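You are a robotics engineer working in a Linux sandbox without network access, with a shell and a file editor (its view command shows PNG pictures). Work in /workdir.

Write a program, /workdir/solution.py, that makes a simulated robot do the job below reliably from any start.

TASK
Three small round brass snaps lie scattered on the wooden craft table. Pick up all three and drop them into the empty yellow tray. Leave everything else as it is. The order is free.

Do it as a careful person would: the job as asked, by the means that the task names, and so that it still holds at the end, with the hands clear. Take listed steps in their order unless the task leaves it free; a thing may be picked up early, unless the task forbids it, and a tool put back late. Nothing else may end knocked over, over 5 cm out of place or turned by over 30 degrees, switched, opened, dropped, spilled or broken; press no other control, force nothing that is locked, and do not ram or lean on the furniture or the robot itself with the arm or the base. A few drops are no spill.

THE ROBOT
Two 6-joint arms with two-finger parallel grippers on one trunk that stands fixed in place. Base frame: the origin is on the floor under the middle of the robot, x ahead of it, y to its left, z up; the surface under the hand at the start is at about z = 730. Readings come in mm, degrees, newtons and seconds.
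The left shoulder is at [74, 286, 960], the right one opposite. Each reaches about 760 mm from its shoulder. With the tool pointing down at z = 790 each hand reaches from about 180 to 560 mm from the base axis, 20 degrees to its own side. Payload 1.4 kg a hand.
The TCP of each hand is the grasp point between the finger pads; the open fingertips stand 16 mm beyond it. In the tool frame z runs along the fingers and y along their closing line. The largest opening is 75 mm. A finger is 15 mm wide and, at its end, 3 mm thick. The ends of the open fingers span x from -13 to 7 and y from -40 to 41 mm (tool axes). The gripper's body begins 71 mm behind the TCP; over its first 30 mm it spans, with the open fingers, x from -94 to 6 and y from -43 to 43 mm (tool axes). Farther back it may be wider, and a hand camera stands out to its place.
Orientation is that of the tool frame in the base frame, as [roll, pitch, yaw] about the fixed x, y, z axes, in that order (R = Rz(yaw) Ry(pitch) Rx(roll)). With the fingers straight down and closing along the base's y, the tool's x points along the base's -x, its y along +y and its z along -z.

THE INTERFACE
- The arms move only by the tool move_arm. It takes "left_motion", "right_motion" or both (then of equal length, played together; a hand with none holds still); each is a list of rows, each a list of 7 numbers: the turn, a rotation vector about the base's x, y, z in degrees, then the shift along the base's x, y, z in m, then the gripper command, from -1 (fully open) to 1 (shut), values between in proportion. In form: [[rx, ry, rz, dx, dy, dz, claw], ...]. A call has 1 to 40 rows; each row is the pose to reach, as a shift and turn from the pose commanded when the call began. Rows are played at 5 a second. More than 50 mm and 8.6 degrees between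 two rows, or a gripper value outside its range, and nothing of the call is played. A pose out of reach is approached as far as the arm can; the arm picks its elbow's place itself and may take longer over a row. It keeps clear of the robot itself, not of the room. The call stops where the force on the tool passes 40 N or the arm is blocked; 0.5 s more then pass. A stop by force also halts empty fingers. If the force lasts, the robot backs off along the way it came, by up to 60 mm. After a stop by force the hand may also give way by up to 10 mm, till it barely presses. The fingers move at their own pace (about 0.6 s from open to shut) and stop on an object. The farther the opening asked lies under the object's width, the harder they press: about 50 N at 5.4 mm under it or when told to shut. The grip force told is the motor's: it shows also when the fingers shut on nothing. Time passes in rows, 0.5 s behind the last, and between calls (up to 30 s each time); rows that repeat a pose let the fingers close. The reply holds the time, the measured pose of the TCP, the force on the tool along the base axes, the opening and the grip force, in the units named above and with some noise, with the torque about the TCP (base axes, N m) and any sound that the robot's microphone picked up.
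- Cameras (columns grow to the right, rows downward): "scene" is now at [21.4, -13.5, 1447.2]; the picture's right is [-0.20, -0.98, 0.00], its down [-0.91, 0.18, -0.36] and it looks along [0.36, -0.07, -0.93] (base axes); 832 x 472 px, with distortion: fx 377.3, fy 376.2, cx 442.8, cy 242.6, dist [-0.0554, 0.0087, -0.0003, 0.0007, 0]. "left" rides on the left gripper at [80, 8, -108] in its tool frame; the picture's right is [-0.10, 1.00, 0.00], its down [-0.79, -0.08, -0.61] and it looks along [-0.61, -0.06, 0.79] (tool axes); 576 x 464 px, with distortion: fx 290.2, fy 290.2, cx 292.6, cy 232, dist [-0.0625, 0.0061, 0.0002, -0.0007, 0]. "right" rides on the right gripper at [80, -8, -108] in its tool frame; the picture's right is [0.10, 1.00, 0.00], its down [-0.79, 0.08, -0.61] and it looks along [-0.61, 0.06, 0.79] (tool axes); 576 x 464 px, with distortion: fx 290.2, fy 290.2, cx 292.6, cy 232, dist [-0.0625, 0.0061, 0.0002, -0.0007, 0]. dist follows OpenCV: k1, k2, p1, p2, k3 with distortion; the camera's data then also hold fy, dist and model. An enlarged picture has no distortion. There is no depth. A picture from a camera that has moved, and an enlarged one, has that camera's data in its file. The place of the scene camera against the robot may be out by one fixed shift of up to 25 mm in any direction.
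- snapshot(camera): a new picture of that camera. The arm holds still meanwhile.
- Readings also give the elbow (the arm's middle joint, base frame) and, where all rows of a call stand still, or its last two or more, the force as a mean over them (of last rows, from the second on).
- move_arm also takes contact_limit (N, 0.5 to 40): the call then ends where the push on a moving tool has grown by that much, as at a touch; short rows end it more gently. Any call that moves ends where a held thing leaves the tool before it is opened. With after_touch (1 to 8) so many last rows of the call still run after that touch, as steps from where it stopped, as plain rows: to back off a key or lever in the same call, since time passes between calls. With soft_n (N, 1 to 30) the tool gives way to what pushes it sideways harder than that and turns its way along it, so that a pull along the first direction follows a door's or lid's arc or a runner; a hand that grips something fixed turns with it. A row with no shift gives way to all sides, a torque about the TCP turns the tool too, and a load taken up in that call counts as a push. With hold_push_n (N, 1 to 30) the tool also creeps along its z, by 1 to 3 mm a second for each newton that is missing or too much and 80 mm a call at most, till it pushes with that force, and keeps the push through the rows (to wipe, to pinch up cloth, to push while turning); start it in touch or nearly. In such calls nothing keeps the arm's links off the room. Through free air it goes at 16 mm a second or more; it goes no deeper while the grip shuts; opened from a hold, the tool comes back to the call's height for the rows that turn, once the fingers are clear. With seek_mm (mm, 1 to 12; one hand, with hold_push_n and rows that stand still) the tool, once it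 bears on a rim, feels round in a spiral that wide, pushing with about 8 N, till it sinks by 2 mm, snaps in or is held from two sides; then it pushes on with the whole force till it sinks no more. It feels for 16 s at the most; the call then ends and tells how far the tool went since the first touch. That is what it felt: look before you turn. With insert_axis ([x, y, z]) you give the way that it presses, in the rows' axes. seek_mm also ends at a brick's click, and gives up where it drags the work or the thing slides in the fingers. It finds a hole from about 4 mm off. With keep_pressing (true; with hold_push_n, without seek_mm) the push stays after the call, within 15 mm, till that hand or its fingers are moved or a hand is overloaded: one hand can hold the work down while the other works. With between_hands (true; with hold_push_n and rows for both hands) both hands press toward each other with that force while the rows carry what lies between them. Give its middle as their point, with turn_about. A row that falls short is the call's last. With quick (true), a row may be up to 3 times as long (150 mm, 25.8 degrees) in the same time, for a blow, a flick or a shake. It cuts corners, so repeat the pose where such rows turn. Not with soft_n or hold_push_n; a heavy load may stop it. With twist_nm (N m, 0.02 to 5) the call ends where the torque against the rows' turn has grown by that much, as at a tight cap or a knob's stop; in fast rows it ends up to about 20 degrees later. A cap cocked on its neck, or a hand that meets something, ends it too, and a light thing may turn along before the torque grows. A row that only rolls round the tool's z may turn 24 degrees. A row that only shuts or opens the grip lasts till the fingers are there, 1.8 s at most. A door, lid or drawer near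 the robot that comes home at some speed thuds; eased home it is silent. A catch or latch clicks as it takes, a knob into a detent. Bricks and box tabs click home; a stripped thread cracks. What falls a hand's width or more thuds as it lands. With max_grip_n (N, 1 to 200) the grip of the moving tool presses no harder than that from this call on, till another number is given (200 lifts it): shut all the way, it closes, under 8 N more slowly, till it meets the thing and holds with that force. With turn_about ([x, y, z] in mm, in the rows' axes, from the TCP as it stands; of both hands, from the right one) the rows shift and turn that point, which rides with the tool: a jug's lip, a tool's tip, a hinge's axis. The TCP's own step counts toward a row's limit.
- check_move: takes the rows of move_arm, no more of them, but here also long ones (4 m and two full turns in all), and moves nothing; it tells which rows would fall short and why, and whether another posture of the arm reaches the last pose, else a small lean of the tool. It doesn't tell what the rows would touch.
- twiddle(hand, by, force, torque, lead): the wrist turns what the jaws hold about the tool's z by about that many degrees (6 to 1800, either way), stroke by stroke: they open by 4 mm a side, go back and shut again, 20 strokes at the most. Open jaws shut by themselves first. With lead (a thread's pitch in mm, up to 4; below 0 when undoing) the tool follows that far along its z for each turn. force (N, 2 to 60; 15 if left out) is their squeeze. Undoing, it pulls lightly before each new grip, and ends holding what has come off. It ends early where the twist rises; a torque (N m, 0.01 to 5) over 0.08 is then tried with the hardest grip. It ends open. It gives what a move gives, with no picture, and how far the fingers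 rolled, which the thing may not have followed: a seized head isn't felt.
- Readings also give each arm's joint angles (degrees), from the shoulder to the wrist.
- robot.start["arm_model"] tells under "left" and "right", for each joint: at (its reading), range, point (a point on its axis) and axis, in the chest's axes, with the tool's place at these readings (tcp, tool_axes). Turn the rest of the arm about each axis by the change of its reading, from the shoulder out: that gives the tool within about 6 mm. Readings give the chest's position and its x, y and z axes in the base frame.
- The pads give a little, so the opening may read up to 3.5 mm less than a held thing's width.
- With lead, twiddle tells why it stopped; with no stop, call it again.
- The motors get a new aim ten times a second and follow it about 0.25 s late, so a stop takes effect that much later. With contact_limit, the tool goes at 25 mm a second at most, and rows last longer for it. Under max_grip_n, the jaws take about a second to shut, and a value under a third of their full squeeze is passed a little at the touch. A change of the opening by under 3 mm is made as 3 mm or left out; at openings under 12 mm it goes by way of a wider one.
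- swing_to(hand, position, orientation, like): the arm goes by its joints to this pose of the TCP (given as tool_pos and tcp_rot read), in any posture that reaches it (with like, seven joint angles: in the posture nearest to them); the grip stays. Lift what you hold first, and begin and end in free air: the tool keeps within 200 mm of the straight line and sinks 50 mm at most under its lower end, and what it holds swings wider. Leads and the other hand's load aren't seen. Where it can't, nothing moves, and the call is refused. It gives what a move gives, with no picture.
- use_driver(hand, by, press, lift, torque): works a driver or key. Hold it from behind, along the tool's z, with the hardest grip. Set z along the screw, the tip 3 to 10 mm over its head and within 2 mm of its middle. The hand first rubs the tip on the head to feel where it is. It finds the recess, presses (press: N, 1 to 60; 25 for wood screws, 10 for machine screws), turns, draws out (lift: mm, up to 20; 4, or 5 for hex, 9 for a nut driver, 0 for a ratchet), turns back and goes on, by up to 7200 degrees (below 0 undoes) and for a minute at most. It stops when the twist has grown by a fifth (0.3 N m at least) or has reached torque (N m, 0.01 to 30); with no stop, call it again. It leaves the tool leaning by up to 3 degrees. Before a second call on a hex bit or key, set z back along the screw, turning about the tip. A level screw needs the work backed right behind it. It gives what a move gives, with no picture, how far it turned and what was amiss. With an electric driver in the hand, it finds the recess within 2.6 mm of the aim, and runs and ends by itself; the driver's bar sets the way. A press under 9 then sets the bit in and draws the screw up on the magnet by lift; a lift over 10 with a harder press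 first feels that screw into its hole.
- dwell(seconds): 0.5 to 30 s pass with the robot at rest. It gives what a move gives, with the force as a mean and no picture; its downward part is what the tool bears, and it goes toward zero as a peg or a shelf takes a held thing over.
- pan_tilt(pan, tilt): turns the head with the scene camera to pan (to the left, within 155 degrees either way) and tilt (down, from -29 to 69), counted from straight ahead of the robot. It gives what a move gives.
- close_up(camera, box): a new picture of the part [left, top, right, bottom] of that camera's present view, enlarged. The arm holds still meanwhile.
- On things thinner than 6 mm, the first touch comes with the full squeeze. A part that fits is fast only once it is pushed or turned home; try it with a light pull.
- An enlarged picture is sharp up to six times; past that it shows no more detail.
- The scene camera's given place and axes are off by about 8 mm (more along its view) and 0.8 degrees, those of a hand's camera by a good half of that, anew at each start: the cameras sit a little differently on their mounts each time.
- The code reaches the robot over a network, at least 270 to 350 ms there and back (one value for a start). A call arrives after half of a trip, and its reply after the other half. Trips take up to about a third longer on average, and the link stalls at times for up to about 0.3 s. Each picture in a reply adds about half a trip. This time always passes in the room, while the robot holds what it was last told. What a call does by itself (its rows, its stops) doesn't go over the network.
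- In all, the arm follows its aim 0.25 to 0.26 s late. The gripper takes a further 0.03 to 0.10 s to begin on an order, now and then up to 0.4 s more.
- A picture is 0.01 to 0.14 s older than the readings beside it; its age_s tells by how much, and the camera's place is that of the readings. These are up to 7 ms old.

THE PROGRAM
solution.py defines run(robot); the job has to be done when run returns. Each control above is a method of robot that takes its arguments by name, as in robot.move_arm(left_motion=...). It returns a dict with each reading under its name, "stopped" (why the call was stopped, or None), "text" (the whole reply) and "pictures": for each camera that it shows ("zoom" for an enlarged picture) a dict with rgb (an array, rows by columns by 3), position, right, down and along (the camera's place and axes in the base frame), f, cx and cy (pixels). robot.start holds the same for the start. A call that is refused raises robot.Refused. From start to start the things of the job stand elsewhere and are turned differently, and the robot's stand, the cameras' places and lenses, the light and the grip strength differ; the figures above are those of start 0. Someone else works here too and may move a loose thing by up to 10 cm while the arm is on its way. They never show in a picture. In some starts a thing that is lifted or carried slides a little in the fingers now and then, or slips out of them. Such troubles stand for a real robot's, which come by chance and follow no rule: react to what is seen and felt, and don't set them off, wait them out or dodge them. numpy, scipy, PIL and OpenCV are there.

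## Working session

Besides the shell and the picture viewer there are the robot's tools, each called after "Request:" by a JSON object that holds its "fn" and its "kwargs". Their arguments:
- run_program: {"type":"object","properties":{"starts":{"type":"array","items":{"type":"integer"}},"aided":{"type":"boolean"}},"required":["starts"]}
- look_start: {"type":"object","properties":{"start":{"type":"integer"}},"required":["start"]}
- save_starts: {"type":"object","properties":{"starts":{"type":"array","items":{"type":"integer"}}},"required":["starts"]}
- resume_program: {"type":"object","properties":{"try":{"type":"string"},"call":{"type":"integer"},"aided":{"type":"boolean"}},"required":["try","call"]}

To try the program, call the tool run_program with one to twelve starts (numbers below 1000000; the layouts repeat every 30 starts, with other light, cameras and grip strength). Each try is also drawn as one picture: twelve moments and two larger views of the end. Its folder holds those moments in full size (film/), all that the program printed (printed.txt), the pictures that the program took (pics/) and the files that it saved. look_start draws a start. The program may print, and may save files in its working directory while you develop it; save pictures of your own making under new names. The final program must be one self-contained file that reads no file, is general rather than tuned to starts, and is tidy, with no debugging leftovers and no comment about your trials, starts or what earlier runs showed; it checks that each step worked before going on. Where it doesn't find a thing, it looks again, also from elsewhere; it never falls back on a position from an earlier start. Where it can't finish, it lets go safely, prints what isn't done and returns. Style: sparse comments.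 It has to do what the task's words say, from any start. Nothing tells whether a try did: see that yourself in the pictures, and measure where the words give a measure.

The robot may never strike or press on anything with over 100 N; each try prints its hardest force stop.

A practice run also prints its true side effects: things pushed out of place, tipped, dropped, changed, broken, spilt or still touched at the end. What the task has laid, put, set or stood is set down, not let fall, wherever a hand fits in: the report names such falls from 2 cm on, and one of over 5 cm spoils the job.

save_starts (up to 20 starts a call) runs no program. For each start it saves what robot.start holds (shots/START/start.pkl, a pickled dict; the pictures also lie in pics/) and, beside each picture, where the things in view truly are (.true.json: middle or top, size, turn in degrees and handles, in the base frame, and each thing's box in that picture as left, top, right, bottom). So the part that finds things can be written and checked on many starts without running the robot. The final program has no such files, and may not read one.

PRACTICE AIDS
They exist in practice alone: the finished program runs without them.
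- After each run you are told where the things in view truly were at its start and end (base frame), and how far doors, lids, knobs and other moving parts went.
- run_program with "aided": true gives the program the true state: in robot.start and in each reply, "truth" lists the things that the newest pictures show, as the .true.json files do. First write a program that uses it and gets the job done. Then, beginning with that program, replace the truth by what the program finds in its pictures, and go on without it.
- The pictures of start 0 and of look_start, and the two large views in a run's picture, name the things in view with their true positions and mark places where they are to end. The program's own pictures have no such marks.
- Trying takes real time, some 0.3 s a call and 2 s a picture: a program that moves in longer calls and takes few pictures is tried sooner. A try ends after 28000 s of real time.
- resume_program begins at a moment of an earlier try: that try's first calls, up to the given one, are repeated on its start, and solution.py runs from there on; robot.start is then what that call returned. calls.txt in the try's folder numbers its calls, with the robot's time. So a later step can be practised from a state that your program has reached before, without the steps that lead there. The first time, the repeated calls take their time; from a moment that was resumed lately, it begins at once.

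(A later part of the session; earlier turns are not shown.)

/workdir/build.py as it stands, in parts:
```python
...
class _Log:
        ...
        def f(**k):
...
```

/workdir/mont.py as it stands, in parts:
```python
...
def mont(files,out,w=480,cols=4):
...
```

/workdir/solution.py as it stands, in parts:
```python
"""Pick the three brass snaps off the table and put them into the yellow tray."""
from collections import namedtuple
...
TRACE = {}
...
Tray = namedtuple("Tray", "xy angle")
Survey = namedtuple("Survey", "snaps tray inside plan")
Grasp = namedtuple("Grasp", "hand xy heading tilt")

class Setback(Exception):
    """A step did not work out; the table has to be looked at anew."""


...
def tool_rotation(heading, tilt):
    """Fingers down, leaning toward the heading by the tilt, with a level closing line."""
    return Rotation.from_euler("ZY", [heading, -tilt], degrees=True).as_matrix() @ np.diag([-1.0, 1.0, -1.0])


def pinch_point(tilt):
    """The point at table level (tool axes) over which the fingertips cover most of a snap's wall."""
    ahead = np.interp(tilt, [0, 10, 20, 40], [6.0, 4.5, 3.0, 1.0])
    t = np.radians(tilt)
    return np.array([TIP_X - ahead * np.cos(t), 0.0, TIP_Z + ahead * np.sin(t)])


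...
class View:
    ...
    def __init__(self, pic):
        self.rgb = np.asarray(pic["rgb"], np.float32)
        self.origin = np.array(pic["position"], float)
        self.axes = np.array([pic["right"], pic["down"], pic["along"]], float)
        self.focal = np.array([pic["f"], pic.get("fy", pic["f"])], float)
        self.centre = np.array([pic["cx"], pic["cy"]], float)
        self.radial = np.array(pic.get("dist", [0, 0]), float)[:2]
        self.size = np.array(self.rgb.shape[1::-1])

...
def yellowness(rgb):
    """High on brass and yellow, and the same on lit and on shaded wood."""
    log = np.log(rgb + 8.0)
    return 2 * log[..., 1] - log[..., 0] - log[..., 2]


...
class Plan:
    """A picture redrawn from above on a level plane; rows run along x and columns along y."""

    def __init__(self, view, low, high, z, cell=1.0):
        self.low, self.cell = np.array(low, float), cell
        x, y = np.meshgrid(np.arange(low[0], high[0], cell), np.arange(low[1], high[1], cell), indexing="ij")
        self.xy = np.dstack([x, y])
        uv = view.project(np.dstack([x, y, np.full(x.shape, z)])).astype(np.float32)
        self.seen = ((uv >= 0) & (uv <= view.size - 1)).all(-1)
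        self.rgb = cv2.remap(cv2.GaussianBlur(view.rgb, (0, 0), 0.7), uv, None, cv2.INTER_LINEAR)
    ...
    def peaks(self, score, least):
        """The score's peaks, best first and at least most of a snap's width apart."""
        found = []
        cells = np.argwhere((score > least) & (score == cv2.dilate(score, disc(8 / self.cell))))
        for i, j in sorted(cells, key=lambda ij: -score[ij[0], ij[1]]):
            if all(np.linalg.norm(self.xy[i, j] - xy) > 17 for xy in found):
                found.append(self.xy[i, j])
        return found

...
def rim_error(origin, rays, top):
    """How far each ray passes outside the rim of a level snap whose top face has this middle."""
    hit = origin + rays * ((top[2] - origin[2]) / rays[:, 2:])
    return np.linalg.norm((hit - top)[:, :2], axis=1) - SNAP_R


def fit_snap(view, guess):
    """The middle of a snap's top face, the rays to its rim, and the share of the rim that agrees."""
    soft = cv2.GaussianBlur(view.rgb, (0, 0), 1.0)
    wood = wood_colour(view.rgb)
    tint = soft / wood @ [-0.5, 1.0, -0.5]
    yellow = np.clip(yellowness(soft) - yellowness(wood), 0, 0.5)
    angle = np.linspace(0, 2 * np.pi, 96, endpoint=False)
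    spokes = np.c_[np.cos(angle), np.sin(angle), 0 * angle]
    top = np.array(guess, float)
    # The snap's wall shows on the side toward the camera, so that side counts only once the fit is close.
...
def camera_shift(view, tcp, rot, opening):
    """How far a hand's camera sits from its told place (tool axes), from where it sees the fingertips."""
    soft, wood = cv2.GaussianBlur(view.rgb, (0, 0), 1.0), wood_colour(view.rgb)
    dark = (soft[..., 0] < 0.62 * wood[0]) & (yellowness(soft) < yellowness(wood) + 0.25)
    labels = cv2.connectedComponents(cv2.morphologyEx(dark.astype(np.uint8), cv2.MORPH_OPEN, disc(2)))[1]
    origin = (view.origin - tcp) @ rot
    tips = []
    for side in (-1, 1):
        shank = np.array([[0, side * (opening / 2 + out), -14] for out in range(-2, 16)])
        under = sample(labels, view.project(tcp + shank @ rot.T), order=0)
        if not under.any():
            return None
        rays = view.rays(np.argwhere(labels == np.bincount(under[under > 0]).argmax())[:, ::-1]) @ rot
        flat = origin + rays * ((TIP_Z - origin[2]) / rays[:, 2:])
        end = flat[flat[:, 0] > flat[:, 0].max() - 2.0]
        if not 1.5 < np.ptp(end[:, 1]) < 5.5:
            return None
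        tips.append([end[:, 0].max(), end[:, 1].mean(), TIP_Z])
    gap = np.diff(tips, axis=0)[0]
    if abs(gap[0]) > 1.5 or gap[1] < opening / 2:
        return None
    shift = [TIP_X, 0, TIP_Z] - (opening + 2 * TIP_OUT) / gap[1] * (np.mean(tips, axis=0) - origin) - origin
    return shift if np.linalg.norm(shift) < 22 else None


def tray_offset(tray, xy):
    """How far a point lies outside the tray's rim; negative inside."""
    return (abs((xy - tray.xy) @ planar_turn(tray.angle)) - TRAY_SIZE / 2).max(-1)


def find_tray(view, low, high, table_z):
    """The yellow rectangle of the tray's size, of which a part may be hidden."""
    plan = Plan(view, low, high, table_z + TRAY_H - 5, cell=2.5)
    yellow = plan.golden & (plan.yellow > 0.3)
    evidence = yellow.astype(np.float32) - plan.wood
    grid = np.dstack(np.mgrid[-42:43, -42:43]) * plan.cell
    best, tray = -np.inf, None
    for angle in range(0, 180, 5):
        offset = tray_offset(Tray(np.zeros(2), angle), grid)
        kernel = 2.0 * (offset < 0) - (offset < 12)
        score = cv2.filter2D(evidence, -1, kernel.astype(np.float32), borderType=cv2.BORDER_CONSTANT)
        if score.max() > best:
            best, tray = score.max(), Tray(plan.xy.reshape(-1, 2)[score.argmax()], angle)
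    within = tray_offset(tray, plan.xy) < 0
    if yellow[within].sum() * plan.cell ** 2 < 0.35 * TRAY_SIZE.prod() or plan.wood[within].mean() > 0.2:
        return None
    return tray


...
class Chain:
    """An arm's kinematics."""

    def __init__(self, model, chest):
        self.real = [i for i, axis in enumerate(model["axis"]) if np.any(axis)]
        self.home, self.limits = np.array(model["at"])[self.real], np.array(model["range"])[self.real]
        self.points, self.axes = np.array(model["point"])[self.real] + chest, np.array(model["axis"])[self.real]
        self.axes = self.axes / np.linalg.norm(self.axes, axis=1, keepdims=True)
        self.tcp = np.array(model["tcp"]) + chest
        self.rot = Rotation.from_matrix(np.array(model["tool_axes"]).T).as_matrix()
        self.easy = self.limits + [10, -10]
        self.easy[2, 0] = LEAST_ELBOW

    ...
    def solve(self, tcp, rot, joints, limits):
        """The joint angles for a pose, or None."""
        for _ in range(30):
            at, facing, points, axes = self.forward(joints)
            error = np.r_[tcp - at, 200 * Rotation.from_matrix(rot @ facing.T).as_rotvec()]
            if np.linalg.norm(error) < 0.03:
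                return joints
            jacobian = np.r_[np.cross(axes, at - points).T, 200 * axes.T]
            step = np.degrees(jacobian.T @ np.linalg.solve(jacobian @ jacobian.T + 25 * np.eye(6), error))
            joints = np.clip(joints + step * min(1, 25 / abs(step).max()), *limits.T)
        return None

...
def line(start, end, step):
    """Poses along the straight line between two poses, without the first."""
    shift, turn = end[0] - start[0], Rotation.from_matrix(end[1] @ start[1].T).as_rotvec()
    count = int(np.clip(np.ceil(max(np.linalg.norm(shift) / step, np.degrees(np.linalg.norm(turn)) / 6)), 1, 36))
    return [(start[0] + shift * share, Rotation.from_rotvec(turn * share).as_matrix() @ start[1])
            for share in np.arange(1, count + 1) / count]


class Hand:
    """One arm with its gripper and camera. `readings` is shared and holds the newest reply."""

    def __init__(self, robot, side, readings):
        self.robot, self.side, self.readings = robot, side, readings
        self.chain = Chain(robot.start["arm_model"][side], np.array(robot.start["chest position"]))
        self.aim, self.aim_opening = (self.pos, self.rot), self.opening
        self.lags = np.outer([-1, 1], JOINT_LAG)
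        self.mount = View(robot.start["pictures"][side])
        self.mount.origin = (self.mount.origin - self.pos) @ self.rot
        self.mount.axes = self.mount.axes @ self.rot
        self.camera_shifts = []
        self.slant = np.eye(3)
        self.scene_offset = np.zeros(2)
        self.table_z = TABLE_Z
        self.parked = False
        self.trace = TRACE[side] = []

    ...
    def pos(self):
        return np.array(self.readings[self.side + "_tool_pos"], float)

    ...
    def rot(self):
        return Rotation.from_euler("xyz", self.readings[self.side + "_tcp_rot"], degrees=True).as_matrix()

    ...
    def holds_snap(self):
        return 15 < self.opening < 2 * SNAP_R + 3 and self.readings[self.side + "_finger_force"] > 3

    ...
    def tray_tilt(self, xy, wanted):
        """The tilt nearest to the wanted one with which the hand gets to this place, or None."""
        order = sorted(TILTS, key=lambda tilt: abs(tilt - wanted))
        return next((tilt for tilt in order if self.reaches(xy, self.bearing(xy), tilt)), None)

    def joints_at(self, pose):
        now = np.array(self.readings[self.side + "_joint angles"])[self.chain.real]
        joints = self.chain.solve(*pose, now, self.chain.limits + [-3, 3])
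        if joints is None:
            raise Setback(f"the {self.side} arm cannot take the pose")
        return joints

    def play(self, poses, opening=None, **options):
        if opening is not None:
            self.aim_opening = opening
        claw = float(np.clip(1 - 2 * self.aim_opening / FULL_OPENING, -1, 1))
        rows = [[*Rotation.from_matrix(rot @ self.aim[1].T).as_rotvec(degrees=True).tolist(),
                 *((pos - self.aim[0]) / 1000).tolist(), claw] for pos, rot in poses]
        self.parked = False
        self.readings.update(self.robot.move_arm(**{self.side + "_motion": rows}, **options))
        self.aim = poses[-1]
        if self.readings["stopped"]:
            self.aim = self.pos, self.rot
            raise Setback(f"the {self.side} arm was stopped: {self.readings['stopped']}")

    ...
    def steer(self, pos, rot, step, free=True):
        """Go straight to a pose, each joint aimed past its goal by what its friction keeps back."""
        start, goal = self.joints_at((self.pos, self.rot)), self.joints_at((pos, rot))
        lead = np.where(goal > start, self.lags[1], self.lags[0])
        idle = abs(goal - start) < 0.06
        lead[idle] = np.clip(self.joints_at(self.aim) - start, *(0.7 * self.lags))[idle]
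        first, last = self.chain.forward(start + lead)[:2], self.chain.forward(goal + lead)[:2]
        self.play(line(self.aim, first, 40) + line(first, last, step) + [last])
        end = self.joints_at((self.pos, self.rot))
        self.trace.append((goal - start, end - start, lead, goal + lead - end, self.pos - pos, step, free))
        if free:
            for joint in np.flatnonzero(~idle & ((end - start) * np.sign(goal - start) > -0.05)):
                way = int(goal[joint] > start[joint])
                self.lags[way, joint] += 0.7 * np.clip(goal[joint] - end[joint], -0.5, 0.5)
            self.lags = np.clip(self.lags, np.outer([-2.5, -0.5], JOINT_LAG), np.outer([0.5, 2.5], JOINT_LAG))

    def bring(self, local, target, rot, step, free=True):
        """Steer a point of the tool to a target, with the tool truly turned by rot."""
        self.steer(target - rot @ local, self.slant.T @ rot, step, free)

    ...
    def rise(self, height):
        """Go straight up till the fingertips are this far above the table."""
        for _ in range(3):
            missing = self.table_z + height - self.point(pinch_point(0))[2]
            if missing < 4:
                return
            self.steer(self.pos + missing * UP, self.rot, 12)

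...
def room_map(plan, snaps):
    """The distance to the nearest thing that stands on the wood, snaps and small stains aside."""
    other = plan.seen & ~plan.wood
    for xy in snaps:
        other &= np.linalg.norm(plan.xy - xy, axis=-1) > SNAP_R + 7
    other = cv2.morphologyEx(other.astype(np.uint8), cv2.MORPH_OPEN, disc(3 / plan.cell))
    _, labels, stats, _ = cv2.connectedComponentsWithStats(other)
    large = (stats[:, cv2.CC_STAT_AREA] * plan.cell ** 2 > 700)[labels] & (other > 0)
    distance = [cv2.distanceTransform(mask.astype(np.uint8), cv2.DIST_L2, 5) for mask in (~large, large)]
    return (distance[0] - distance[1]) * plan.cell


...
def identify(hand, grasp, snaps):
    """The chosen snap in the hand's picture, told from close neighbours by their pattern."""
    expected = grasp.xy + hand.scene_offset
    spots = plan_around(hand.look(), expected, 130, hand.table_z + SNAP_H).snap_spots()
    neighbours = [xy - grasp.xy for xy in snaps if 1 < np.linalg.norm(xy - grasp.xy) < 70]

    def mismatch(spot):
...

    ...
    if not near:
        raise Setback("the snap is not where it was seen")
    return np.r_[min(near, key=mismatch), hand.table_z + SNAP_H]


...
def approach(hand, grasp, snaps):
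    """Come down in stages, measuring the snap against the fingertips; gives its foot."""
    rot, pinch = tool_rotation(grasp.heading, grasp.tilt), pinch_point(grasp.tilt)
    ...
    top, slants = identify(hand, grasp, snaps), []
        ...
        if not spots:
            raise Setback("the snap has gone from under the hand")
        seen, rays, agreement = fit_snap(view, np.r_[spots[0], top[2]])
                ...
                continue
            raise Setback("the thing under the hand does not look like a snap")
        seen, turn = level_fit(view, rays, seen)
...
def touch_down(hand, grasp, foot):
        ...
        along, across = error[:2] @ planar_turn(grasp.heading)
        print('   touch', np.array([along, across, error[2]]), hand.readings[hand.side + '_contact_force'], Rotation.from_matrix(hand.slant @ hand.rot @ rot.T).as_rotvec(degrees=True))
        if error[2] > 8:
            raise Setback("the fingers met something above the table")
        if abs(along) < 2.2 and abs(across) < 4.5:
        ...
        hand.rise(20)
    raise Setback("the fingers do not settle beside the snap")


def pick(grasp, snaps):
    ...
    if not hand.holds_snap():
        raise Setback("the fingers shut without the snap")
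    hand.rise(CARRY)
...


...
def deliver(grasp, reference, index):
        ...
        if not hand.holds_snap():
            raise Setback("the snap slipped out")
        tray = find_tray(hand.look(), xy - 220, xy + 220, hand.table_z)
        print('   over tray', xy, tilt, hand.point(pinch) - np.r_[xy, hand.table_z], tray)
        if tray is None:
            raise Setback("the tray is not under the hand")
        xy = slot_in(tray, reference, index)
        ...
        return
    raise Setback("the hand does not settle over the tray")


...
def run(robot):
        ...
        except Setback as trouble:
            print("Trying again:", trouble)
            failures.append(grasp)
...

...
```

```bash
cd /workdir && cat > src.py <<'EOF'
"""Pick the three brass snaps off the table and put them into the yellow tray."""
from collections import namedtuple

import cv2
import numpy as np
from scipy.ndimage import gaussian_filter1d, map_coordinates
from scipy.optimize import least_squares
from scipy.spatial.transform import Rotation

# Lengths are in mm, angles in degrees and forces in N.
SNAP_COUNT, SNAP_R, SNAP_H = 3, 11.8, 4.0
TRAY_SIZE, TRAY_H, TRAY_FLOOR, TRAY_CORNER = np.array([140.0, 110.0]), 25.0, 4.0, 7.0
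TABLE_Z, TABLE_AREA = 730.0, ((200, -620), (780, 620))

TIP_X, TIP_Z, TIP_OUT = 6.0, 16.0, 1.6
FULL_OPENING, PICK_OPENING, RELEASE_OPENING = 75.0, 38.0, 32.0
SOFT_GRIP, FIRM_GRIP, TABLE_PUSH = 7.0, 25.0, 1.5
HOVER, CARRY, RELEASE = 95.0, 42.0, 5.0
TILTS = (5, 10, 15, 20, 25, 30, 35, 40)
JOINT_LAGS = np.array([[-0.12, -0.75, -0.5, -0.2, -0.15, -0.12], [0.12, 0.55, 0.2, 0.35, 0.18, 0.25]])
JOINT_STIFFNESS = np.array([1400.0, 1400.0, 1400.0, 175.0, 175.0, 175.0])
LEAST_ELBOW = 40.0
HEAD_POSES = ((0, 58), (30, 55), (-30, 55), (0, 42))
ROUNDS = 14
UP = np.array([0.0, 0.0, 1.0])
#D TRACE = {}

Tray = namedtuple("Tray", "xy angle z")
Survey = namedtuple("Survey", "snaps tray inside plan")
Grasp = namedtuple("Grasp", "hand xy heading tilt")


class Setback(Exception):
    """A step did not work out; the table has to be looked at anew."""


def length(v):
    return np.linalg.norm(v, axis=-1)


def planar_turn(angle):
    c, s = np.cos(np.radians(angle)), np.sin(np.radians(angle))
    return np.array([[c, -s], [s, c]])


def lean(angles):
    """A small turn about the base's x and y."""
    return Rotation.from_rotvec([*angles, 0], degrees=True).as_matrix()


def tool_rotation(heading, tilt):
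    """Fingers down, leaning toward the heading by the tilt, with a level closing line."""
    return Rotation.from_euler("ZY", [heading, -tilt], degrees=True).as_matrix() @ np.diag([-1.0, 1.0, -1.0])


def pinch_point(tilt):
    """The point at table level (tool axes) over which the fingertips cover most of a snap's wall."""
    ahead = np.interp(tilt, [5, 20, 40], [7.0, 5.0, 3.5])
    t = np.radians(tilt)
    return np.array([TIP_X - ahead * np.cos(t), 0.0, TIP_Z + ahead * np.sin(t)])


# ---------------------------------------------------------------- seeing

class View:
    """A picture with its camera; `blind` marks what the gripper hides."""

    def __init__(self, pic):
        self.rgb = np.asarray(pic["rgb"], np.float32)
        self.blind = np.zeros(self.rgb.shape[:2], np.uint8)
        self.origin = np.array(pic["position"], float)
        self.axes = np.array([pic["right"], pic["down"], pic["along"]], float)
        self.focal = np.array([pic["f"], pic.get("fy", pic["f"])], float)
        self.centre = np.array([pic["cx"], pic["cy"]], float)
        self.radial = np.array(pic.get("dist", [0, 0]), float)[:2]
        self.size = np.array(self.rgb.shape[1::-1])

    def _stretch(self, xy):
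        r2 = np.minimum((xy ** 2).sum(-1, keepdims=True), 3.0)
        return 1 + self.radial[0] * r2 + self.radial[1] * r2 ** 2

    def project(self, points):
        c = (np.asarray(points, float) - self.origin) @ self.axes.T
        xy = c[..., :2] / np.maximum(c[..., 2:], 1e-3)
        return xy * self._stretch(xy) * self.focal + self.centre

    def rays(self, pixels):
        seen = xy = (np.asarray(pixels, float) - self.centre) / self.focal
        for _ in range(6):
            xy = seen / self._stretch(xy)
        return xy @ self.axes[:2] + self.axes[2]

    def box(self, points, margin):
        uv = self.project(points).reshape(-1, 2)
        low = np.clip(uv.min(0) - margin, 0, self.size - 40)
        high = np.clip(uv.max(0) + margin, low + 39, self.size)
        return [int(v) for v in (*low, *high)]

    def turn_about(self, point, turn):
        self.origin = point + turn @ (self.origin - point)
        self.axes = self.axes @ turn.T


def level_hits(origin, rays, z):
    return origin[:2] + rays[:, :2] * ((z - origin[2]) / rays[:, 2:])


def sample(image, pixels, order=1):
    return map_coordinates(image, [pixels[..., 1], pixels[..., 0]], order=order, mode="nearest")


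def yellowness(rgb):
    """High on brass and yellow, and the same on lit and on shaded wood."""
    log = np.log(rgb + 8.0)
    return 2 * log[..., 1] - log[..., 0] - log[..., 2]


def wood_colour(rgb):
    px = rgb.reshape(-1, 3)[::5] + 8.0
    rg, gb = np.log(px[:, 0] / px[:, 1]), np.log(px[:, 1] / px[:, 2])
    like = (rg > 0.03) & (rg < 0.55) & (gb > 0.12) & (gb - rg < 0.45) & (px[:, 0] > 60)
    return np.median(px[like], axis=0) - 8.0 if like.sum() > 50 else np.array([170.0, 135.0, 90.0])


def wood_and_gold(rgb):
    """Where a picture shows wood, and how much more golden than wood it is elsewhere."""
    wood = wood_colour(rgb)
    yellow = yellowness(rgb) - yellowness(wood)
    shade = np.log((rgb + 8.0) / (wood + 8.0))
    warmth = shade[..., 0] - shade[..., 2]
    is_wood = (abs(yellow) < 0.16) & (warmth > -0.25) & (warmth < 0.6) & (shade[..., 0] > -1.3)
    return is_wood, yellow * ((yellow > 0.16) & (rgb[..., 0] > 0.9 * rgb[..., 1]))


def disc(radius):
    n = int(np.ceil(radius))
    return (np.hypot(*np.mgrid[-n:n + 1, -n:n + 1]) <= radius).astype(np.uint8)


def ring(inner, outer):
    whole, hole = disc(outer), disc(inner)
    return whole - np.pad(hole, (len(whole) - len(hole)) // 2)


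def morph(mask, operation, radius):
    return cv2.morphologyEx(mask.astype(np.uint8), operation, disc(radius)) > 0


def local_mean(image, kernel):
    weights = (kernel / kernel.sum()).astype(np.float32)
    return cv2.filter2D(image.astype(np.float32), -1, weights, borderType=cv2.BORDER_CONSTANT)


class Plan:
    """A picture redrawn from above on a level plane; rows run along x and columns along y."""

    def __init__(self, view, low, high, z, cell):
        self.low, self.cell = np.array(low, float), cell
        x, y = np.meshgrid(np.arange(low[0], high[0], cell), np.arange(low[1], high[1], cell), indexing="ij")
        self.xy = np.dstack([x, y])
        uv = view.project(np.dstack([x, y, np.full(x.shape, z)])).clip(-9, 9999).astype(np.float32)
        self.seen = cv2.remap(1 - view.blind, uv, None, cv2.INTER_NEAREST) > 0
        self.rgb = cv2.remap(cv2.GaussianBlur(view.rgb, (0, 0), 0.7), uv, None, cv2.INTER_LINEAR)
        self.wood, self.gold = (layer * self.seen for layer in wood_and_gold(self.rgb))

    def at(self, image, xy):
        return sample(image, (xy - self.low)[..., ::-1] / self.cell)

    def peaks(self, score, least):
        """The score's peaks, best first and at least most of a snap's width apart."""
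        found = []
        cells = np.argwhere((score > least) & (score == cv2.dilate(score, disc(8 / self.cell))))
        for i, j in sorted(cells, key=lambda ij: -score[ij[0], ij[1]]):
            if all(length(self.xy[i, j] - xy) > 17 for xy in found):
                found.append(self.xy[i, j])
        return found

    def snap_spots(self, least):
        """Brass spots of a snap's size that lie on wood; wide yellow things are left out."""
        core, around = disc(10 / self.cell), ring(16 / self.cell, 22 / self.cell)
        wide = morph(morph(self.gold > 0, cv2.MORPH_CLOSE, 2 / self.cell), cv2.MORPH_OPEN, 19 / self.cell)
        strength = np.clip(self.gold / 0.5, 0, 1) * ~morph(wide, cv2.MORPH_DILATE, 3 / self.cell)
        score = local_mean(strength, core) - 1.3 * local_mean(strength, around)
        on_wood = local_mean(self.wood, around) / np.maximum(local_mean(self.seen, around), 0.5)
        return self.peaks(score * (on_wood > 0.4), least)


def plan_around(view, xy, half, z, cell):
    return Plan(view, xy[:2] - half, xy[:2] + half, z, cell)


def rim_error(origin, rays, top):
    """How far each ray passes outside the rim of a level snap whose top face has this middle."""
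    return length(level_hits(origin, rays, top[2]) - top[:2]) - SNAP_R


def fit_snap(view, guess):
    """The middle of a snap's top face, the rays to its rim, and the share of the rim that agrees."""
    soft = cv2.GaussianBlur(view.rgb, (0, 0), 1.0)
    wood = wood_colour(view.rgb)
    tint = soft / wood @ [-0.5, 1.0, -0.5]
    yellow = np.clip(yellowness(soft) - yellowness(wood), 0, 0.5)
    angle = np.linspace(0, 2 * np.pi, 96, endpoint=False)
    spokes = np.c_[np.cos(angle), np.sin(angle), 0 * angle]
    top = np.array(guess, float)
    # The snap's wall shows on the side toward the camera, so that side counts only once the fit is close.
    toward = (view.origin - top)[:2]
    clean = spokes[:, :2] @ toward < 0.7 * length(toward)
    for span in (5.0, 2.5, 0.7):
        radii = SNAP_R + np.arange(-span - 2, span + 2, 0.1)
        uv = view.project(top + radii[:, None] * spokes[:, None])
        total = np.cumsum(sample(yellow, uv), axis=1)
        inside = (total[:, 20:-20] - total[:, 10:-30]) / 10
        outside = (total[:, 39:-1] - total[:, 20:-20]) / 19
        step = inside - 1.5 * outside
        use = clean & (step.max(1) > 0.08)
        near = abs(np.arange(len(radii)) - (step.argmax(1) + 20)[:, None]) <= 4
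        slope = -gaussian_filter1d(sample(tint, uv), 1.5, axis=1, order=1)
        if span < 1:
            wall = gaussian_filter1d(sample(soft[..., 0], uv), 1.5, axis=1, order=1)
            slope[~clean], near[~clean] = abs(wall[~clean]), abs(radii - SNAP_R) < span
            use |= ~clean & (inside.max(1) > 0.15)
        if use.sum() < 24:
            return top, None, 0.0
        rays = view.rays(uv[np.arange(len(uv)), np.where(near, slope, -np.inf).argmax(1)][use])
        fit = least_squares(lambda t: rim_error(view.origin, rays, t), top, loss="cauchy", f_scale=0.25)
        top = fit.x
    return top, rays, (abs(fit.fun) < 0.5).sum() / len(angle)


def level_fit(view, rays, top):
    """The snap's place, and the lean of the view under which its rim is a level circle."""
    def errors(p):
        turn = lean(p[3:])
        return np.r_[rim_error(top + turn @ (view.origin - top), rays @ turn.T, p[:3]), 0.1 * p[3:]]

    p = least_squares(errors, np.r_[top, 0, 0], loss="soft_l1", f_scale=0.25).x
    return top + (p[:3] - top) @ lean(p[3:]), p[3:]


def camera_shift(view, tcp, rot, opening):
    """How far a hand's camera sits from its told place (tool axes), from where it sees the fingertips."""
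    soft, wood = cv2.GaussianBlur(view.rgb, (0, 0), 1.0), wood_colour(view.rgb)
    dark = (soft[..., 0] < 0.62 * wood[0]) & (yellowness(soft) < yellowness(wood) + 0.25)
    labels = cv2.connectedComponents(morph(dark, cv2.MORPH_OPEN, 2).astype(np.uint8))[1]
    origin = (view.origin - tcp) @ rot
    tips = []
    for side in (-1, 1):
        shank = np.array([[0, side * (opening / 2 + out), -14] for out in range(-2, 16)])
        under = sample(labels, view.project(tcp + shank @ rot.T), order=0)
        if not under.any():
            return None
        rays = view.rays(np.argwhere(labels == np.bincount(under[under > 0]).argmax())[:, ::-1]) @ rot
        flat = level_hits(origin, rays, TIP_Z)
        end = flat[flat[:, 0] > flat[:, 0].max() - 2.0]
        if not 1.5 < np.ptp(end[:, 1]) < 5.5:
            return None
        tips.append([end[:, 0].max(), end[:, 1].mean(), TIP_Z])
    gap = np.diff(tips, axis=0)[0]
    if abs(gap[0]) > 1.5 or gap[1] <= opening / 2:
        return None
    shift = [TIP_X, 0, TIP_Z] - (opening + 2 * TIP_OUT) / gap[1] * (np.mean(tips, axis=0) - origin) - origin
    return shift if length(shift) < 22 else None


def tray_offset(tray, xy):
    """How far a point lies outside the tray's rim; negative inside."""
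    beyond = abs((xy - tray.xy) @ planar_turn(tray.angle)) - TRAY_SIZE / 2 + TRAY_CORNER
    return length(np.maximum(beyond, 0)) + np.minimum(beyond.max(-1), 0) - TRAY_CORNER


def fit_tray(view, guess, z_weight):
    """The box whose outline is the border between yellow and wood in the picture."""
    wood, gold = wood_and_gold(cv2.GaussianBlur(view.rgb, (0, 0), 0.7))
    yellow = morph(gold > 0.4, cv2.MORPH_OPEN, 2)
    border = yellow & ~morph(yellow, cv2.MORPH_ERODE, 1) & morph(wood, cv2.MORPH_DILATE, 3)
    rays = view.rays(np.argwhere(border)[:, ::-1])
    rays = rays[rays[:, 2] < -0.1]
    rays = rays[length(level_hits(view.origin, rays, guess.z + TRAY_H) - guess.xy) < 125]
    if len(rays) < 40:
        return None
    rays = rays[::len(rays) // 200 + 1]

    def errors(p):
        hits = np.array([level_hits(view.origin, rays, p[3] + h) for h in np.linspace(0, TRAY_H, 6)])
        return np.r_[tray_offset(Tray(p[:2], *p[2:]), hits).min(0), z_weight * (p[3] - guess.z)]

    fits = [least_squares(errors, np.r_[guess.xy, guess.angle + turn, guess.z], loss="soft_l1", max_nfev=30)
            for turn in (0, 45, 90, 135)]
    best = min(fits, key=lambda fit: fit.cost)
    #D print('      tray fit', best.x, round(np.mean(abs(best.fun) < 3), 2), [round(f.cost) for f in fits])
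    return Tray(best.x[:2], *best.x[2:]) if np.mean(abs(best.fun) < 3) > 0.6 else None


def find_tray(view, low, high, table_z):
    """The yellow rectangle of the tray's size, of which a part may be hidden."""
    plan = Plan(view, low, high, table_z + TRAY_H - 5, 2.5)
    yellow = plan.gold > 0.3
    evidence = yellow.astype(np.float32) - plan.wood
    grid = np.dstack(np.mgrid[-42:43, -42:43]) * plan.cell
    best, tray = -np.inf, None
    for angle in range(0, 180, 10):
        offset = tray_offset(Tray(np.zeros(2), angle, table_z), grid)
        kernel = 2.0 * (offset < 0) - (offset < 12)
        score = cv2.filter2D(evidence, -1, kernel.astype(np.float32), borderType=cv2.BORDER_CONSTANT)
        if score.max() > best:
            best, tray = score.max(), Tray(plan.xy.reshape(-1, 2)[score.argmax()], angle, table_z)
    within = tray_offset(tray, plan.xy) < 0
    if yellow[within].sum() * plan.cell ** 2 < 0.35 * TRAY_SIZE.prod() or plan.wood[within].mean() > 0.2:
        return None
    return fit_tray(view, tray, 0.3)


def snaps_in_tray(view, tray):
    """Where snaps lie on the tray's floor, from its middle."""
    return []


# ---------------------------------------------------------------- moving

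class Chain:
    """An arm's kinematics."""

    def __init__(self, model, chest):
        self.real = [i for i, axis in enumerate(model["axis"]) if np.any(axis)]
        self.home, self.limits = np.array(model["at"])[self.real], np.array(model["range"])[self.real]
        self.points, self.axes = np.array(model["point"])[self.real] + chest, np.array(model["axis"])[self.real]
        self.axes = self.axes / length(self.axes)[:, None]
        self.tcp = np.array(model["tcp"]) + chest
        self.rot = Rotation.from_matrix(np.array(model["tool_axes"]).T).as_matrix()
        self.easy = self.limits + [10, -10]
        self.easy[2, 0] = LEAST_ELBOW

    def forward(self, joints):
        """The tool's place and rotation, and each joint's place and axis."""
        rot, shift, points, axes = np.eye(3), np.zeros(3), [], []
        turns = Rotation.from_rotvec(self.axes * (joints - self.home)[:, None], degrees=True).as_matrix()
        for point, axis, turn in zip(self.points, self.axes, turns):
            points.append(rot @ point + shift)
            axes.append(rot @ axis)
            shift, rot = shift + rot @ (point - turn @ point), rot @ turn
        return rot @ self.tcp + shift, rot @ self.rot, np.array(points), np.array(axes)

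    def solve(self, tcp, rot, joints, limits):
        """The joint angles for a pose, or None."""
        for _ in range(25):
            at, facing, points, axes = self.forward(joints)
            error = np.r_[tcp - at, 200 * Rotation.from_matrix(rot @ facing.T).as_rotvec()]
            if length(error) < 0.03:
                return joints
            jacobian = np.r_[np.cross(axes, at - points).T, 200 * axes.T]
            step = np.degrees(jacobian.T @ np.linalg.solve(jacobian @ jacobian.T + 25 * np.eye(6), error))
            joints = np.clip(joints + step * 25 / max(25, abs(step).max()), *limits.T)
        return None

    def reaches(self, tcp, rot):
        return self.solve(tcp, rot, self.home, self.easy) is not None


def line(start, end, step):
    """Poses along the straight line between two poses, without the first."""
    shift, turn = end[0] - start[0], Rotation.from_matrix(end[1] @ start[1].T).as_rotvec()
    count = int(np.clip(np.ceil(max(length(shift) / step, np.degrees(length(turn)) / 6)), 1, 32))
    return [(start[0] + shift * share, Rotation.from_rotvec(turn * share).as_matrix() @ start[1])
            for share in np.arange(1, count + 1) / count]


class Hand:
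    """One arm with its gripper and camera. `readings` is shared and holds the newest reply."""

    def __init__(self, robot, side, readings):
        self.robot, self.side, self.readings = robot, side, readings
        self.chain = Chain(robot.start["arm_model"][side], np.array(robot.start["chest position"]))
        self.shoulder = self.chain.points[0, :2]
        self.aim, self.aim_opening = (self.pos, self.rot), self.opening
        self.mount = View(robot.start["pictures"][side])
        self.mount.origin = (self.mount.origin - self.pos) @ self.rot
        self.mount.axes = self.mount.axes @ self.rot
        self.camera_shifts = []
        self.arm_slant = np.zeros(2)
        self.table_z = TABLE_Z
        self.parked = False

    @property
    def pos(self):
        return np.array(self.readings[self.side + "_tool_pos"], float)

    @property
    def rot(self):
        return Rotation.from_euler("xyz", self.readings[self.side + "_tcp_rot"], degrees=True).as_matrix()

    @property
    def opening(self):
        return self.readings[self.side + "_opening"]

    def holds_snap(self):
        return 15 < self.opening < 2 * SNAP_R + 3 and self.readings[self.side + "_finger_force"] > SOFT_GRIP

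    def bearing(self, place):
        d = place[:2] - self.shoulder
        return np.degrees(np.arctan2(d[1], d[0]))

    def slant(self, place):
        """The lean of the tool that the readings miss; it swings round with the arm."""
        return lean(planar_turn(self.bearing(place)) @ self.arm_slant)

    def point(self, local):
        return self.pos + self.slant(self.pos) @ self.rot @ local

    def reaches(self, xy, heading, tilt, margin=10.0):
        if length(xy - self.shoulder) + margin > 500 + 4.5 * tilt:
            return False
        rot = tool_rotation(heading, tilt)
        tcp = np.r_[xy + margin * planar_turn(self.bearing(xy))[:, 0], TABLE_Z] - rot @ pinch_point(tilt)
        return all(self.chain.reaches(tcp + height * UP, self.slant(xy).T @ rot) for height in (0, HOVER))

    def tilt_for(self, xy, wanted):
        """The tilt nearest to the wanted one with which the hand gets to this place, or None."""
        order = sorted(TILTS, key=lambda tilt: abs(tilt - wanted))
        return next((tilt for tilt in order if self.reaches(xy, self.bearing(xy), tilt)), None)

    def joints_at(self, pos, rot):
        now = np.array(self.readings[self.side + "_joint angles"])[self.chain.real]
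        joints = self.chain.solve(pos, rot, now, self.chain.limits + [-3, 3])
        if joints is None:
            raise Setback(f"the {self.side} arm cannot take the pose")
        return joints

    def play(self, poses, opening=None, **options):
        if opening is not None:
            self.aim_opening = opening
        claw = float(np.clip(1 - 2 * self.aim_opening / FULL_OPENING, -1, 1))
        rows = [[*Rotation.from_matrix(rot @ self.aim[1].T).as_rotvec(degrees=True).tolist(),
                 *((pos - self.aim[0]) / 1000).tolist(), claw] for pos, rot in poses]
        self.parked = False
        self.readings.update(self.robot.move_arm(**{self.side + "_motion": rows}, **options))
        self.aim = poses[-1]
        if self.readings["stopped"]:
            self.aim = self.pos, self.rot
            raise Setback(f"the {self.side} arm was stopped: {self.readings['stopped']}")

    def travel(self, pos, rot):
        self.play(line(self.aim, (pos, rot), 40) + [(pos, rot)], PICK_OPENING)

    def steer(self, pos, rot, step, push=0.0):
        """Go straight to a pose, each joint aimed past its goal by what its friction keeps back."""
        start, goal = self.joints_at(self.pos, self.rot), self.joints_at(pos, rot)
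        lead = np.where(goal > start, JOINT_LAGS[1], JOINT_LAGS[0]) * (abs(goal - start) > 0.06)
        first, last = self.chain.forward(start + lead), self.chain.forward(goal + lead)
        # The soft joints are wound up for a purely downward push, so that the fingertips do not skid.
        windup = np.cross(last[3], last[0] - last[2]) @ (-push * UP) / JOINT_STIFFNESS
        pushing = self.chain.forward(goal + lead + windup)
        self.play(line(self.aim, first, 40) + line(first, last, step) + line(last, pushing, 5))

    def bring(self, local, target, rot, step, push=0.0):
        """Steer a point of the tool to a target, with the tool truly turned by rot."""
        self.steer(target - rot @ local, self.slant(target).T @ rot, step, push)

    def grip(self, opening, force=FIRM_GRIP):
        self.play([self.aim] * 3, opening, max_grip_n=force)

    def rise(self, height):
        """Go straight up till the fingertips are this far above the table."""
        for _ in range(3):
            missing = self.table_z + height - self.point([TIP_X, 0, TIP_Z])[2]
            if missing < 4:
                return
            self.steer(self.pos + missing * UP, self.rot, 12)

    def park(self):
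        if not self.parked:
            self.rise(HOVER - 25)
            xy = self.shoulder + [260, np.copysign(190, self.shoulder[1])]
            self.travel(np.r_[xy, TABLE_Z + 205], tool_rotation(self.bearing(xy), 0))
            self.parked = True

    def corrected(self, view):
        if self.camera_shifts:
            view.origin = view.origin + self.rot @ np.median(self.camera_shifts, axis=0)
        view.turn_about(self.pos, self.slant(self.pos))
        return view

    def look(self):
        view = self.corrected(View(self.robot.snapshot(camera=self.side)["pictures"][self.side]))
        half = [[10, self.opening / 2 + 7, 19], [10, self.opening / 2 + 25, -40], [10, 66, -62], [-110, 66, -62]]
        outline = view.project([self.point(np.multiply(p, [1, side, 1])) for side in (1, -1) for p in half[::side]])
        cv2.fillPoly(view.blind, [outline[[3, 2, 1, 0, 7, 6, 5, 4]].clip(-5000, 5000).astype(np.int32)], 1)
        return view

    def look_closely(self, target):
        """A close-up of a point and of the fingertips, which also tell where the camera sits."""
        spot = (target - self.pos) @ self.slant(self.pos) @ self.rot
        points = [spot + d for d in ([22, 0, 0], [0, 22, 0], [0, -22, 0])] + [[-6, 26, 5], [-6, -26, 5]]
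        view = View(self.robot.close_up(camera=self.side, box=self.mount.box(points, 20))["pictures"]["zoom"])
        shift = camera_shift(view, self.pos, self.rot, self.opening)
        if shift is not None:
            self.camera_shifts.append(shift)
        return self.corrected(view)


# ---------------------------------------------------------------- choosing a grasp

def room_map(plan, snaps):
    """The distance to the nearest thing that stands on the wood, snaps and small stains aside."""
    other = plan.seen & ~plan.wood
    for xy in snaps:
        other &= length(plan.xy - xy) > SNAP_R + 7
    other = morph(other, cv2.MORPH_OPEN, 3 / plan.cell)
    _, labels, stats, _ = cv2.connectedComponentsWithStats(other.astype(np.uint8))
    large = (stats[:, cv2.CC_STAT_AREA] * plan.cell ** 2 > 700)[labels] & other
    distance = [cv2.distanceTransform(mask.astype(np.uint8), cv2.DIST_L2, 5) for mask in (~large, large)]
    return np.minimum(distance[0] - distance[1], 200) * plan.cell


def footprint(tilt, height):
    """The parts of the fingers and of the camera that come lower than a height, from the snap (heading 0)."""
    fingers = [[x, side * (PICK_OPENING / 2 + out), TIP_Z - back]
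               for back in (0, 3, 8, 15, 22, 30, 40, 50) for x in np.linspace(TIP_X, -6.5 - 0.93 * back, 5)
               for out in (0, 3 + 0.3 * back) for side in (-1, 1)]
    camera = [[97, y, -95] for y in (-30, 0, 30)]
    points = (np.array(fingers + camera) - pinch_point(tilt)) @ tool_rotation(0, tilt).T
    return points[points[:, 2] < height, :2]


def sight_line(tilt):
    """The places over which the camera's view of the snap passes below the height of the tray's rim."""
    reach = (TRAY_H - SNAP_H) * np.tan(np.radians(25 + tilt))
    return np.array([[-SNAP_R - d, 0.0] for d in np.linspace(0, reach, 5)])


def choose_grasp(hands, plan, snaps, extra_cost):
    """The snap, hand and pose that leave the fingers most room and strain the arm least, or None."""
    room, options = room_map(plan, snaps), []
    for tilt in TILTS:
        shapes = footprint(tilt, TRAY_H + 12), footprint(tilt, SNAP_H + 1), sight_line(tilt)
        for hand, xy, twist in ((h, xy, t) for h in hands for xy in snaps for t in range(-100, 101, 10)):
            grasp = Grasp(hand, xy, hand.bearing(xy) + twist, tilt)
            low, lowest, sight = (xy + shape @ planar_turn(grasp.heading).T for shape in shapes)
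            gaps = [plan.at(room, low).min() - 4, max(plan.at(room, sight).min(), -8) + 8]
            gaps += [length(lowest - other).min() - SNAP_R for other in snaps if other is not xy]
            cost = sum(0.15 * max(10 - gap, 0) ** 2 for gap in gaps) + 0.1 * tilt + 0.04 * abs(twist)
            options.append((cost + extra_cost(grasp), grasp))
    options.sort(key=lambda option: option[0])
    return next((g for cost, g in options if cost < np.inf and g.hand.reaches(g.xy, g.heading, g.tilt)), None)


def failure_cost(grasp, failures):
    return sum(3 + 4 * (g.hand is grasp.hand and abs(g.heading - grasp.heading) < 15)
               for g in failures if length(g.xy - grasp.xy) < 40)


def first_choice(hands, survey, failures):
    detour = {hand: 40 * (hand.tilt_for(survey.tray.xy, TILTS[-1]) is None) for hand in hands}
    return choose_grasp(hands, survey.plan, survey.snaps, lambda g: (
        failure_cost(g, failures) + detour[g.hand] + 0.01 * length(g.xy - g.hand.shoulder)))


# ---------------------------------------------------------------- picking

def hover(grasp, failures):
    """Go above the snap and settle the grasp from the hand's own picture, since things may have moved."""
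    hand, rot = grasp.hand, tool_rotation(grasp.heading, grasp.tilt)
    hand.travel(np.r_[grasp.xy, hand.table_z + HOVER] - rot @ pinch_point(grasp.tilt), hand.slant(grasp.xy).T @ rot)
    plan = plan_around(hand.look(), grasp.xy, 170, hand.table_z + SNAP_H, 1.0)

    def change(g):
        shift = length(g.xy - grasp.xy)
        turn = 0.03 * abs(g.heading - grasp.heading)
        return failure_cost(g, failures) + 0.1 * shift + turn if shift < 70 else np.inf

    settled = choose_grasp([hand], plan, plan.snap_spots(0.3), change)
    if settled is None:
        raise Setback("the snap is not where it was seen")
    return settled


def approach(grasp):
    """Come down in stages, measuring the snap against the fingertips; gives its foot."""
    hand, rot, pinch = grasp.hand, tool_rotation(grasp.heading, grasp.tilt), pinch_point(grasp.tilt)
    top, slants = np.r_[grasp.xy, hand.table_z + SNAP_H], []
    for height in (65, 40, 20):
        hand.bring(pinch, top + (height - SNAP_H) * UP, rot, 12)
        view = hand.look_closely(top)
        spots = plan_around(view, top, 60, top[2], 0.75).snap_spots(0.2)
        spot = min(spots, key=lambda xy: length(xy - top[:2]), default=None)
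        if spot is None or length(spot - top[:2]) > (10 if slants else 25):
            raise Setback("the snap has gone from under the hand")
        seen, rays, agreement = fit_snap(view, np.r_[spot, top[2]])
        #D print('   sight', height, seen, round(agreement, 2), end=' ')
        if agreement < 0.55 or abs(seen[2] - top[2]) > (6 if slants else 30):
            if slants and length(spot - top[:2]) < 3:
                continue
            raise Setback("the thing under the hand does not look like a snap")
        seen, turn = level_fit(view, rays, seen)
        local = (seen - hand.pos) @ hand.slant(hand.pos)
        slants.append(hand.arm_slant + turn @ planar_turn(hand.bearing(hand.pos)))
        hand.arm_slant = np.clip(np.mean(slants, axis=0), -8, 8)
        top = hand.pos + hand.slant(hand.pos) @ local
        hand.table_z = top[2] - SNAP_H
        #D print(top, 'slant', slants[-1], 'shift', hand.camera_shifts[-1:], len(hand.camera_shifts))
    return top - SNAP_H * UP


def touch_down(grasp, foot):
    """Rest the fingertips lightly on the table on both sides of the snap."""
    hand, rot, pinch = grasp.hand, tool_rotation(grasp.heading, grasp.tilt), pinch_point(grasp.tilt)
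    for _ in range(4):
        hand.bring(pinch, foot + 8 * UP, rot, 5)
        hand.bring(pinch, foot, rot, 2, TABLE_PUSH)
        error = hand.point(pinch) - foot
        along, across = error[:2] @ planar_turn(grasp.heading)
        #D print('   touch', np.array([along, across, error[2]]), hand.readings[hand.side + '_contact_force'])
        if error[2] > 3.2:
            raise Setback("the fingers met something above the table")
        if error[2] > -3 and abs(along) < 3 and abs(across) < 4.5:
            return
        foot = foot + min(error[2], 0) * UP
        hand.rise(16)
    raise Setback("the fingers do not settle beside the snap")


def pick(grasp):
    hand = grasp.hand
    #D foot = approach(grasp); touch_down(grasp, foot)
    #D if 0:
    #D \
    touch_down(grasp, approach(grasp))
    hand.grip(0, SOFT_GRIP)
    #D print('   soft', hand.opening, end=' ')
    hand.grip(0)
    #D e = hand.point(pinch_point(grasp.tilt)) - foot; print('shut', hand.opening, hand.readings[hand.side + '_finger_force'], e[:2] @ planar_turn(grasp.heading), round(e[2], 1))
    if not hand.holds_snap():
        raise Setback("the fingers shut without the snap")
    hand.rise(CARRY)


# ---------------------------------------------------------------- putting down

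def free_slot(tray, taken):
    """A place in the tray that is clear of its walls and of the snaps already there."""
    slots = np.array([[x, y] for x in (-26, 26, -13, 13, 0) for y in (-12, 12, 0)]) @ planar_turn(tray.angle).T
    return tray.xy + max(slots, key=lambda slot: min([36] + [length(slot - other) for other in taken]))


def carry(grasp, xy):
    """Take the held snap above a place; gives the tool's rotation there."""
    hand = grasp.hand
    tilt = hand.tilt_for(xy, grasp.tilt)
    if tilt is None:
        raise Setback(f"the place is out of the {hand.side} arm's reach")
    rot = tool_rotation(hand.bearing(xy), tilt)
    hand.bring(pinch_point(grasp.tilt), np.r_[xy, hand.table_z + CARRY], rot, 25)
    if not hand.holds_snap():
        raise Setback("the snap slipped out")
    return rot


def set_down(grasp, floor, rot):
    hand, pinch = grasp.hand, pinch_point(grasp.tilt)
    hand.bring(pinch, floor + RELEASE * UP, rot, 6)
    #D print('   down', hand.point(pinch) - floor, hand.opening)
    if hand.point(pinch)[2] > floor[2] + RELEASE + 9:
        raise Setback("the fingers met something on the way down")
    hand.grip(RELEASE_OPENING)
    hand.rise(HOVER - 25)


def deliver(grasp, survey):
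    hand, xy = grasp.hand, survey.tray.xy
    for _ in range(5):
        rot = carry(grasp, xy)
        tray = find_tray(hand.look(), xy - 240, xy + 240, hand.table_z)
        if tray is None:
            raise Setback("the tray is not under the hand")
        turn = (tray.angle - survey.tray.angle + 90) % 180 - 90
        taken = [planar_turn(turn) @ offset for offset in survey.inside]
        xy = free_slot(tray._replace(angle=survey.tray.angle + turn), taken)
        #D print('   over tray', hand.point(pinch_point(grasp.tilt)), xy, round(hand.table_z, 1))
        if length(xy - hand.point(pinch_point(grasp.tilt))[:2]) < 8:
            return set_down(grasp, np.r_[xy, tray.z + TRAY_FLOOR], rot)
    raise Setback("the hand does not settle over the tray")


def set_aside(grasp, hands, survey):
    """Put the held snap on a bare part of the table where both hands can get at it."""
    plan = survey.plan
    strain = np.max([length(plan.xy - hand.shoulder) for hand in hands], axis=0)
    room = np.min([room_map(plan, survey.snaps)] + [length(plan.xy - xy) for xy in survey.snaps], axis=0)
    xy = plan.xy.reshape(-1, 2)[np.argmin(strain + 10 * np.maximum(75 - room, 0) + 999 * ~plan.wood)]
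    grasp.hand.rise(CARRY)
    set_down(grasp, np.r_[xy, grasp.hand.table_z], carry(grasp, xy))


# ---------------------------------------------------------------- the job

def scene_close_up(robot, view, xy, half):
    corners = [[xy[0] + a * half, xy[1] + b * half, TABLE_Z + 10] for a in (-1, 1) for b in (-1, 1)]
    return View(robot.close_up(camera="scene", box=view.box(corners, 3))["pictures"]["zoom"])


def survey_table(robot):
    view = View(robot.snapshot(camera="scene")["pictures"]["scene"])
    plan = Plan(view, *TABLE_AREA, TABLE_Z + SNAP_H / 2, 1.5)
    tray = find_tray(view, *TABLE_AREA, TABLE_Z)
    snaps = [xy for xy in plan.snap_spots(0.5) if tray is None or tray_offset(tray, xy) > 5]
    inside = []
    if tray is not None:
        inside = snaps_in_tray(scene_close_up(robot, view, tray.xy, 95), tray)
    return Survey(snaps, tray, inside, plan)


def run(robot):
    readings = dict(robot.start)
    hands = [Hand(robot, side, readings) for side in ("left", "right")]
    readings.update(robot.pan_tilt(pan=0, tilt=58))
    failures = []
    for _ in range(ROUNDS):
        for hand in hands:
            hand.park()
        survey = survey_table(robot)
        #D print('survey', np.array(survey.snaps).tolist(), len(survey.inside))
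        if not survey.snaps:
            break
        grasp = first_choice(hands, survey, failures)
        if grasp is None:
            break
        #D print('grasp', grasp.hand.side, grasp.xy, round(grasp.heading - grasp.hand.bearing(grasp.xy)), grasp.tilt, end=' ')
        try:
            grasp = hover(grasp, failures)
            #D print('->', grasp.xy, round(grasp.heading - grasp.hand.bearing(grasp.xy)), grasp.tilt)
            pick(grasp)
            deliver(grasp, survey)
        except Setback as trouble:
            print("Trying again:", trouble)
            failures.append(grasp)
            if grasp.hand.holds_snap():
                set_aside(grasp, hands, survey)
            grasp.hand.grip(PICK_OPENING)
EOF
python3 - <<'EOF'
s=open('/workdir/src.py').read()
s=s.replace('''    #D foot = approach(grasp); touch_down(grasp, foot)
    #D if 0:
    #D \\
    touch_down(grasp, approach(grasp))
''','''    foot = approach(grasp)
    touch_down(grasp, foot)
''')
open('/workdir/src.py','w').write(s)
EOF
python3 build.py && cat > t6.py <<'EOF'
import pickle,numpy as np,cv2,time
import solution as S
from mont import mont
ims=[]
for d in ('runs/006_start0','runs/006_start11'):
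    L=pickle.load(open(d+'/log.pkl','rb'));rd=dict(L[0][2])
    class R: start=L[0][2]
    H={s:S.Hand(R,s,rd) for s in('left','right')}
    for i,(n,k,r) in enumerate(L):
        if n=='move_arm': rd.update(r)
        if n=='snapshot':
            c=k['camera'];t=time.time()
            if c=='scene':
                if i<20: v=S.View(r['pictures'][c]);print(d,i,c,end='');S.find_tray(v,*S.TABLE_AREA,730.);print(np.array(S.Plan(v,*S.TABLE_AREA,732,1.5).snap_spots(.2)).tolist(),round(time.time()-t,2))
                continue
            R.snapshot=lambda camera:r
            v=H[c].look();xy=H[c].pos[:2]
            if H[c].opening<30: print(d,i,c,end='');S.find_tray(v,xy-240,xy+240,730.)
            im=v.rgb[...,::-1].astype(np.uint8).copy();im[v.blind>0,1]=120;ims.append(im)
mont(ims[:6],'pics/m.png',260,6)
EOF
python3 t6.py
```

```text
runs/006_start0 4 scene      tray fit [477.  -13.1  62.8 707.6] 0.9 [172, 172, 1827, 172]
[[492.5, 202.0], [362.0, -372.5], [440.0, -198.5], [776.0, 544.0], [215.0, -125.0]] 0.61
runs/006_start0 15 scene      tray fit [476.8 -13.   62.8 707.9] 0.9 [175, 175, 1828, 175]
[[492.5, 202.0], [333.5, -425.0], [440.0, -198.5], [776.0, 544.0], [213.5, -128.0], [216.5, -110.0]] 0.55
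runs/006_start0 34 right      tray fit [465.8   7.   69.  729.6] 0.73 [854, 854, 1325, 854]
runs/006_start0 36 right      tray fit [466.3   7.3 246.3 728.6] 0.68 [1839, 3076, 2820, 1839]
runs/006_start0 63 right      tray fit [468.   11.4 246.3 732. ] 0.9 [200, 1558, 1817, 200]
runs/006_start0 65 right      tray fit [468.9  13.7 245.4 733.7] 0.83 [1483, 2044, 298, 298]
runs/006_start0 67 right      tray fit [467.   -5.5 243.9 732.9] 0.73 [1163, 1163, 783, 783]
runs/006_start11 4 scene      tray fit [512.7 -55.3  35.8 713.5] 0.88 [140, 140, 1046, 140]
[[546.5, 268.0], [644.0, -177.5], [599.0, -258.5], [387.5, 22.0], [321.5, 83.5], [390.5, 53.5], [290.0, 374.5], [386.0, -5.0], [386.0, 286.0], [360.5, -33.5], [303.5, -17.0], [282.5, -69.5], [296.0, -51.5]] 0.59
runs/006_start11 46 right      tray fit [497.8 -55.6  37.5 735.6] 0.7 [602, 602, 1665, 602]
runs/006_start11 48 right      tray fit [494.6 -53.5  33.6 735.2] 0.69 [1296, 2775, 1782, 2584]
runs/006_start11 50 right      tray fit [492.8 -54.4  34.5 731.5] 0.62 [2184, 2184, 3052, 2184]
runs/006_start11 72 right      tray fit [509.5 -39.2 216.6 734.4] 0.83 [1152, 1152, 227, 227]
runs/006_start11 74 right      tray fit [505.1 -40.8  34.7 733.9] 0.87 [693, 1313, 1313, 693]
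runs/006_start11 76 right      tray fit [503.1 -40.   33.1 732.9] 0.85 [345, 345, 1041, 1041]
runs/006_start11 78 right      tray fit [506.5 -41.7  34.4 732.2] 0.82 [234, 234, 986, 986]
runs/006_start11 80 right      tray fit [502.1 -43.1 211.1 734.3] 0.48 [2091, 1474, 1474, 1474]
```

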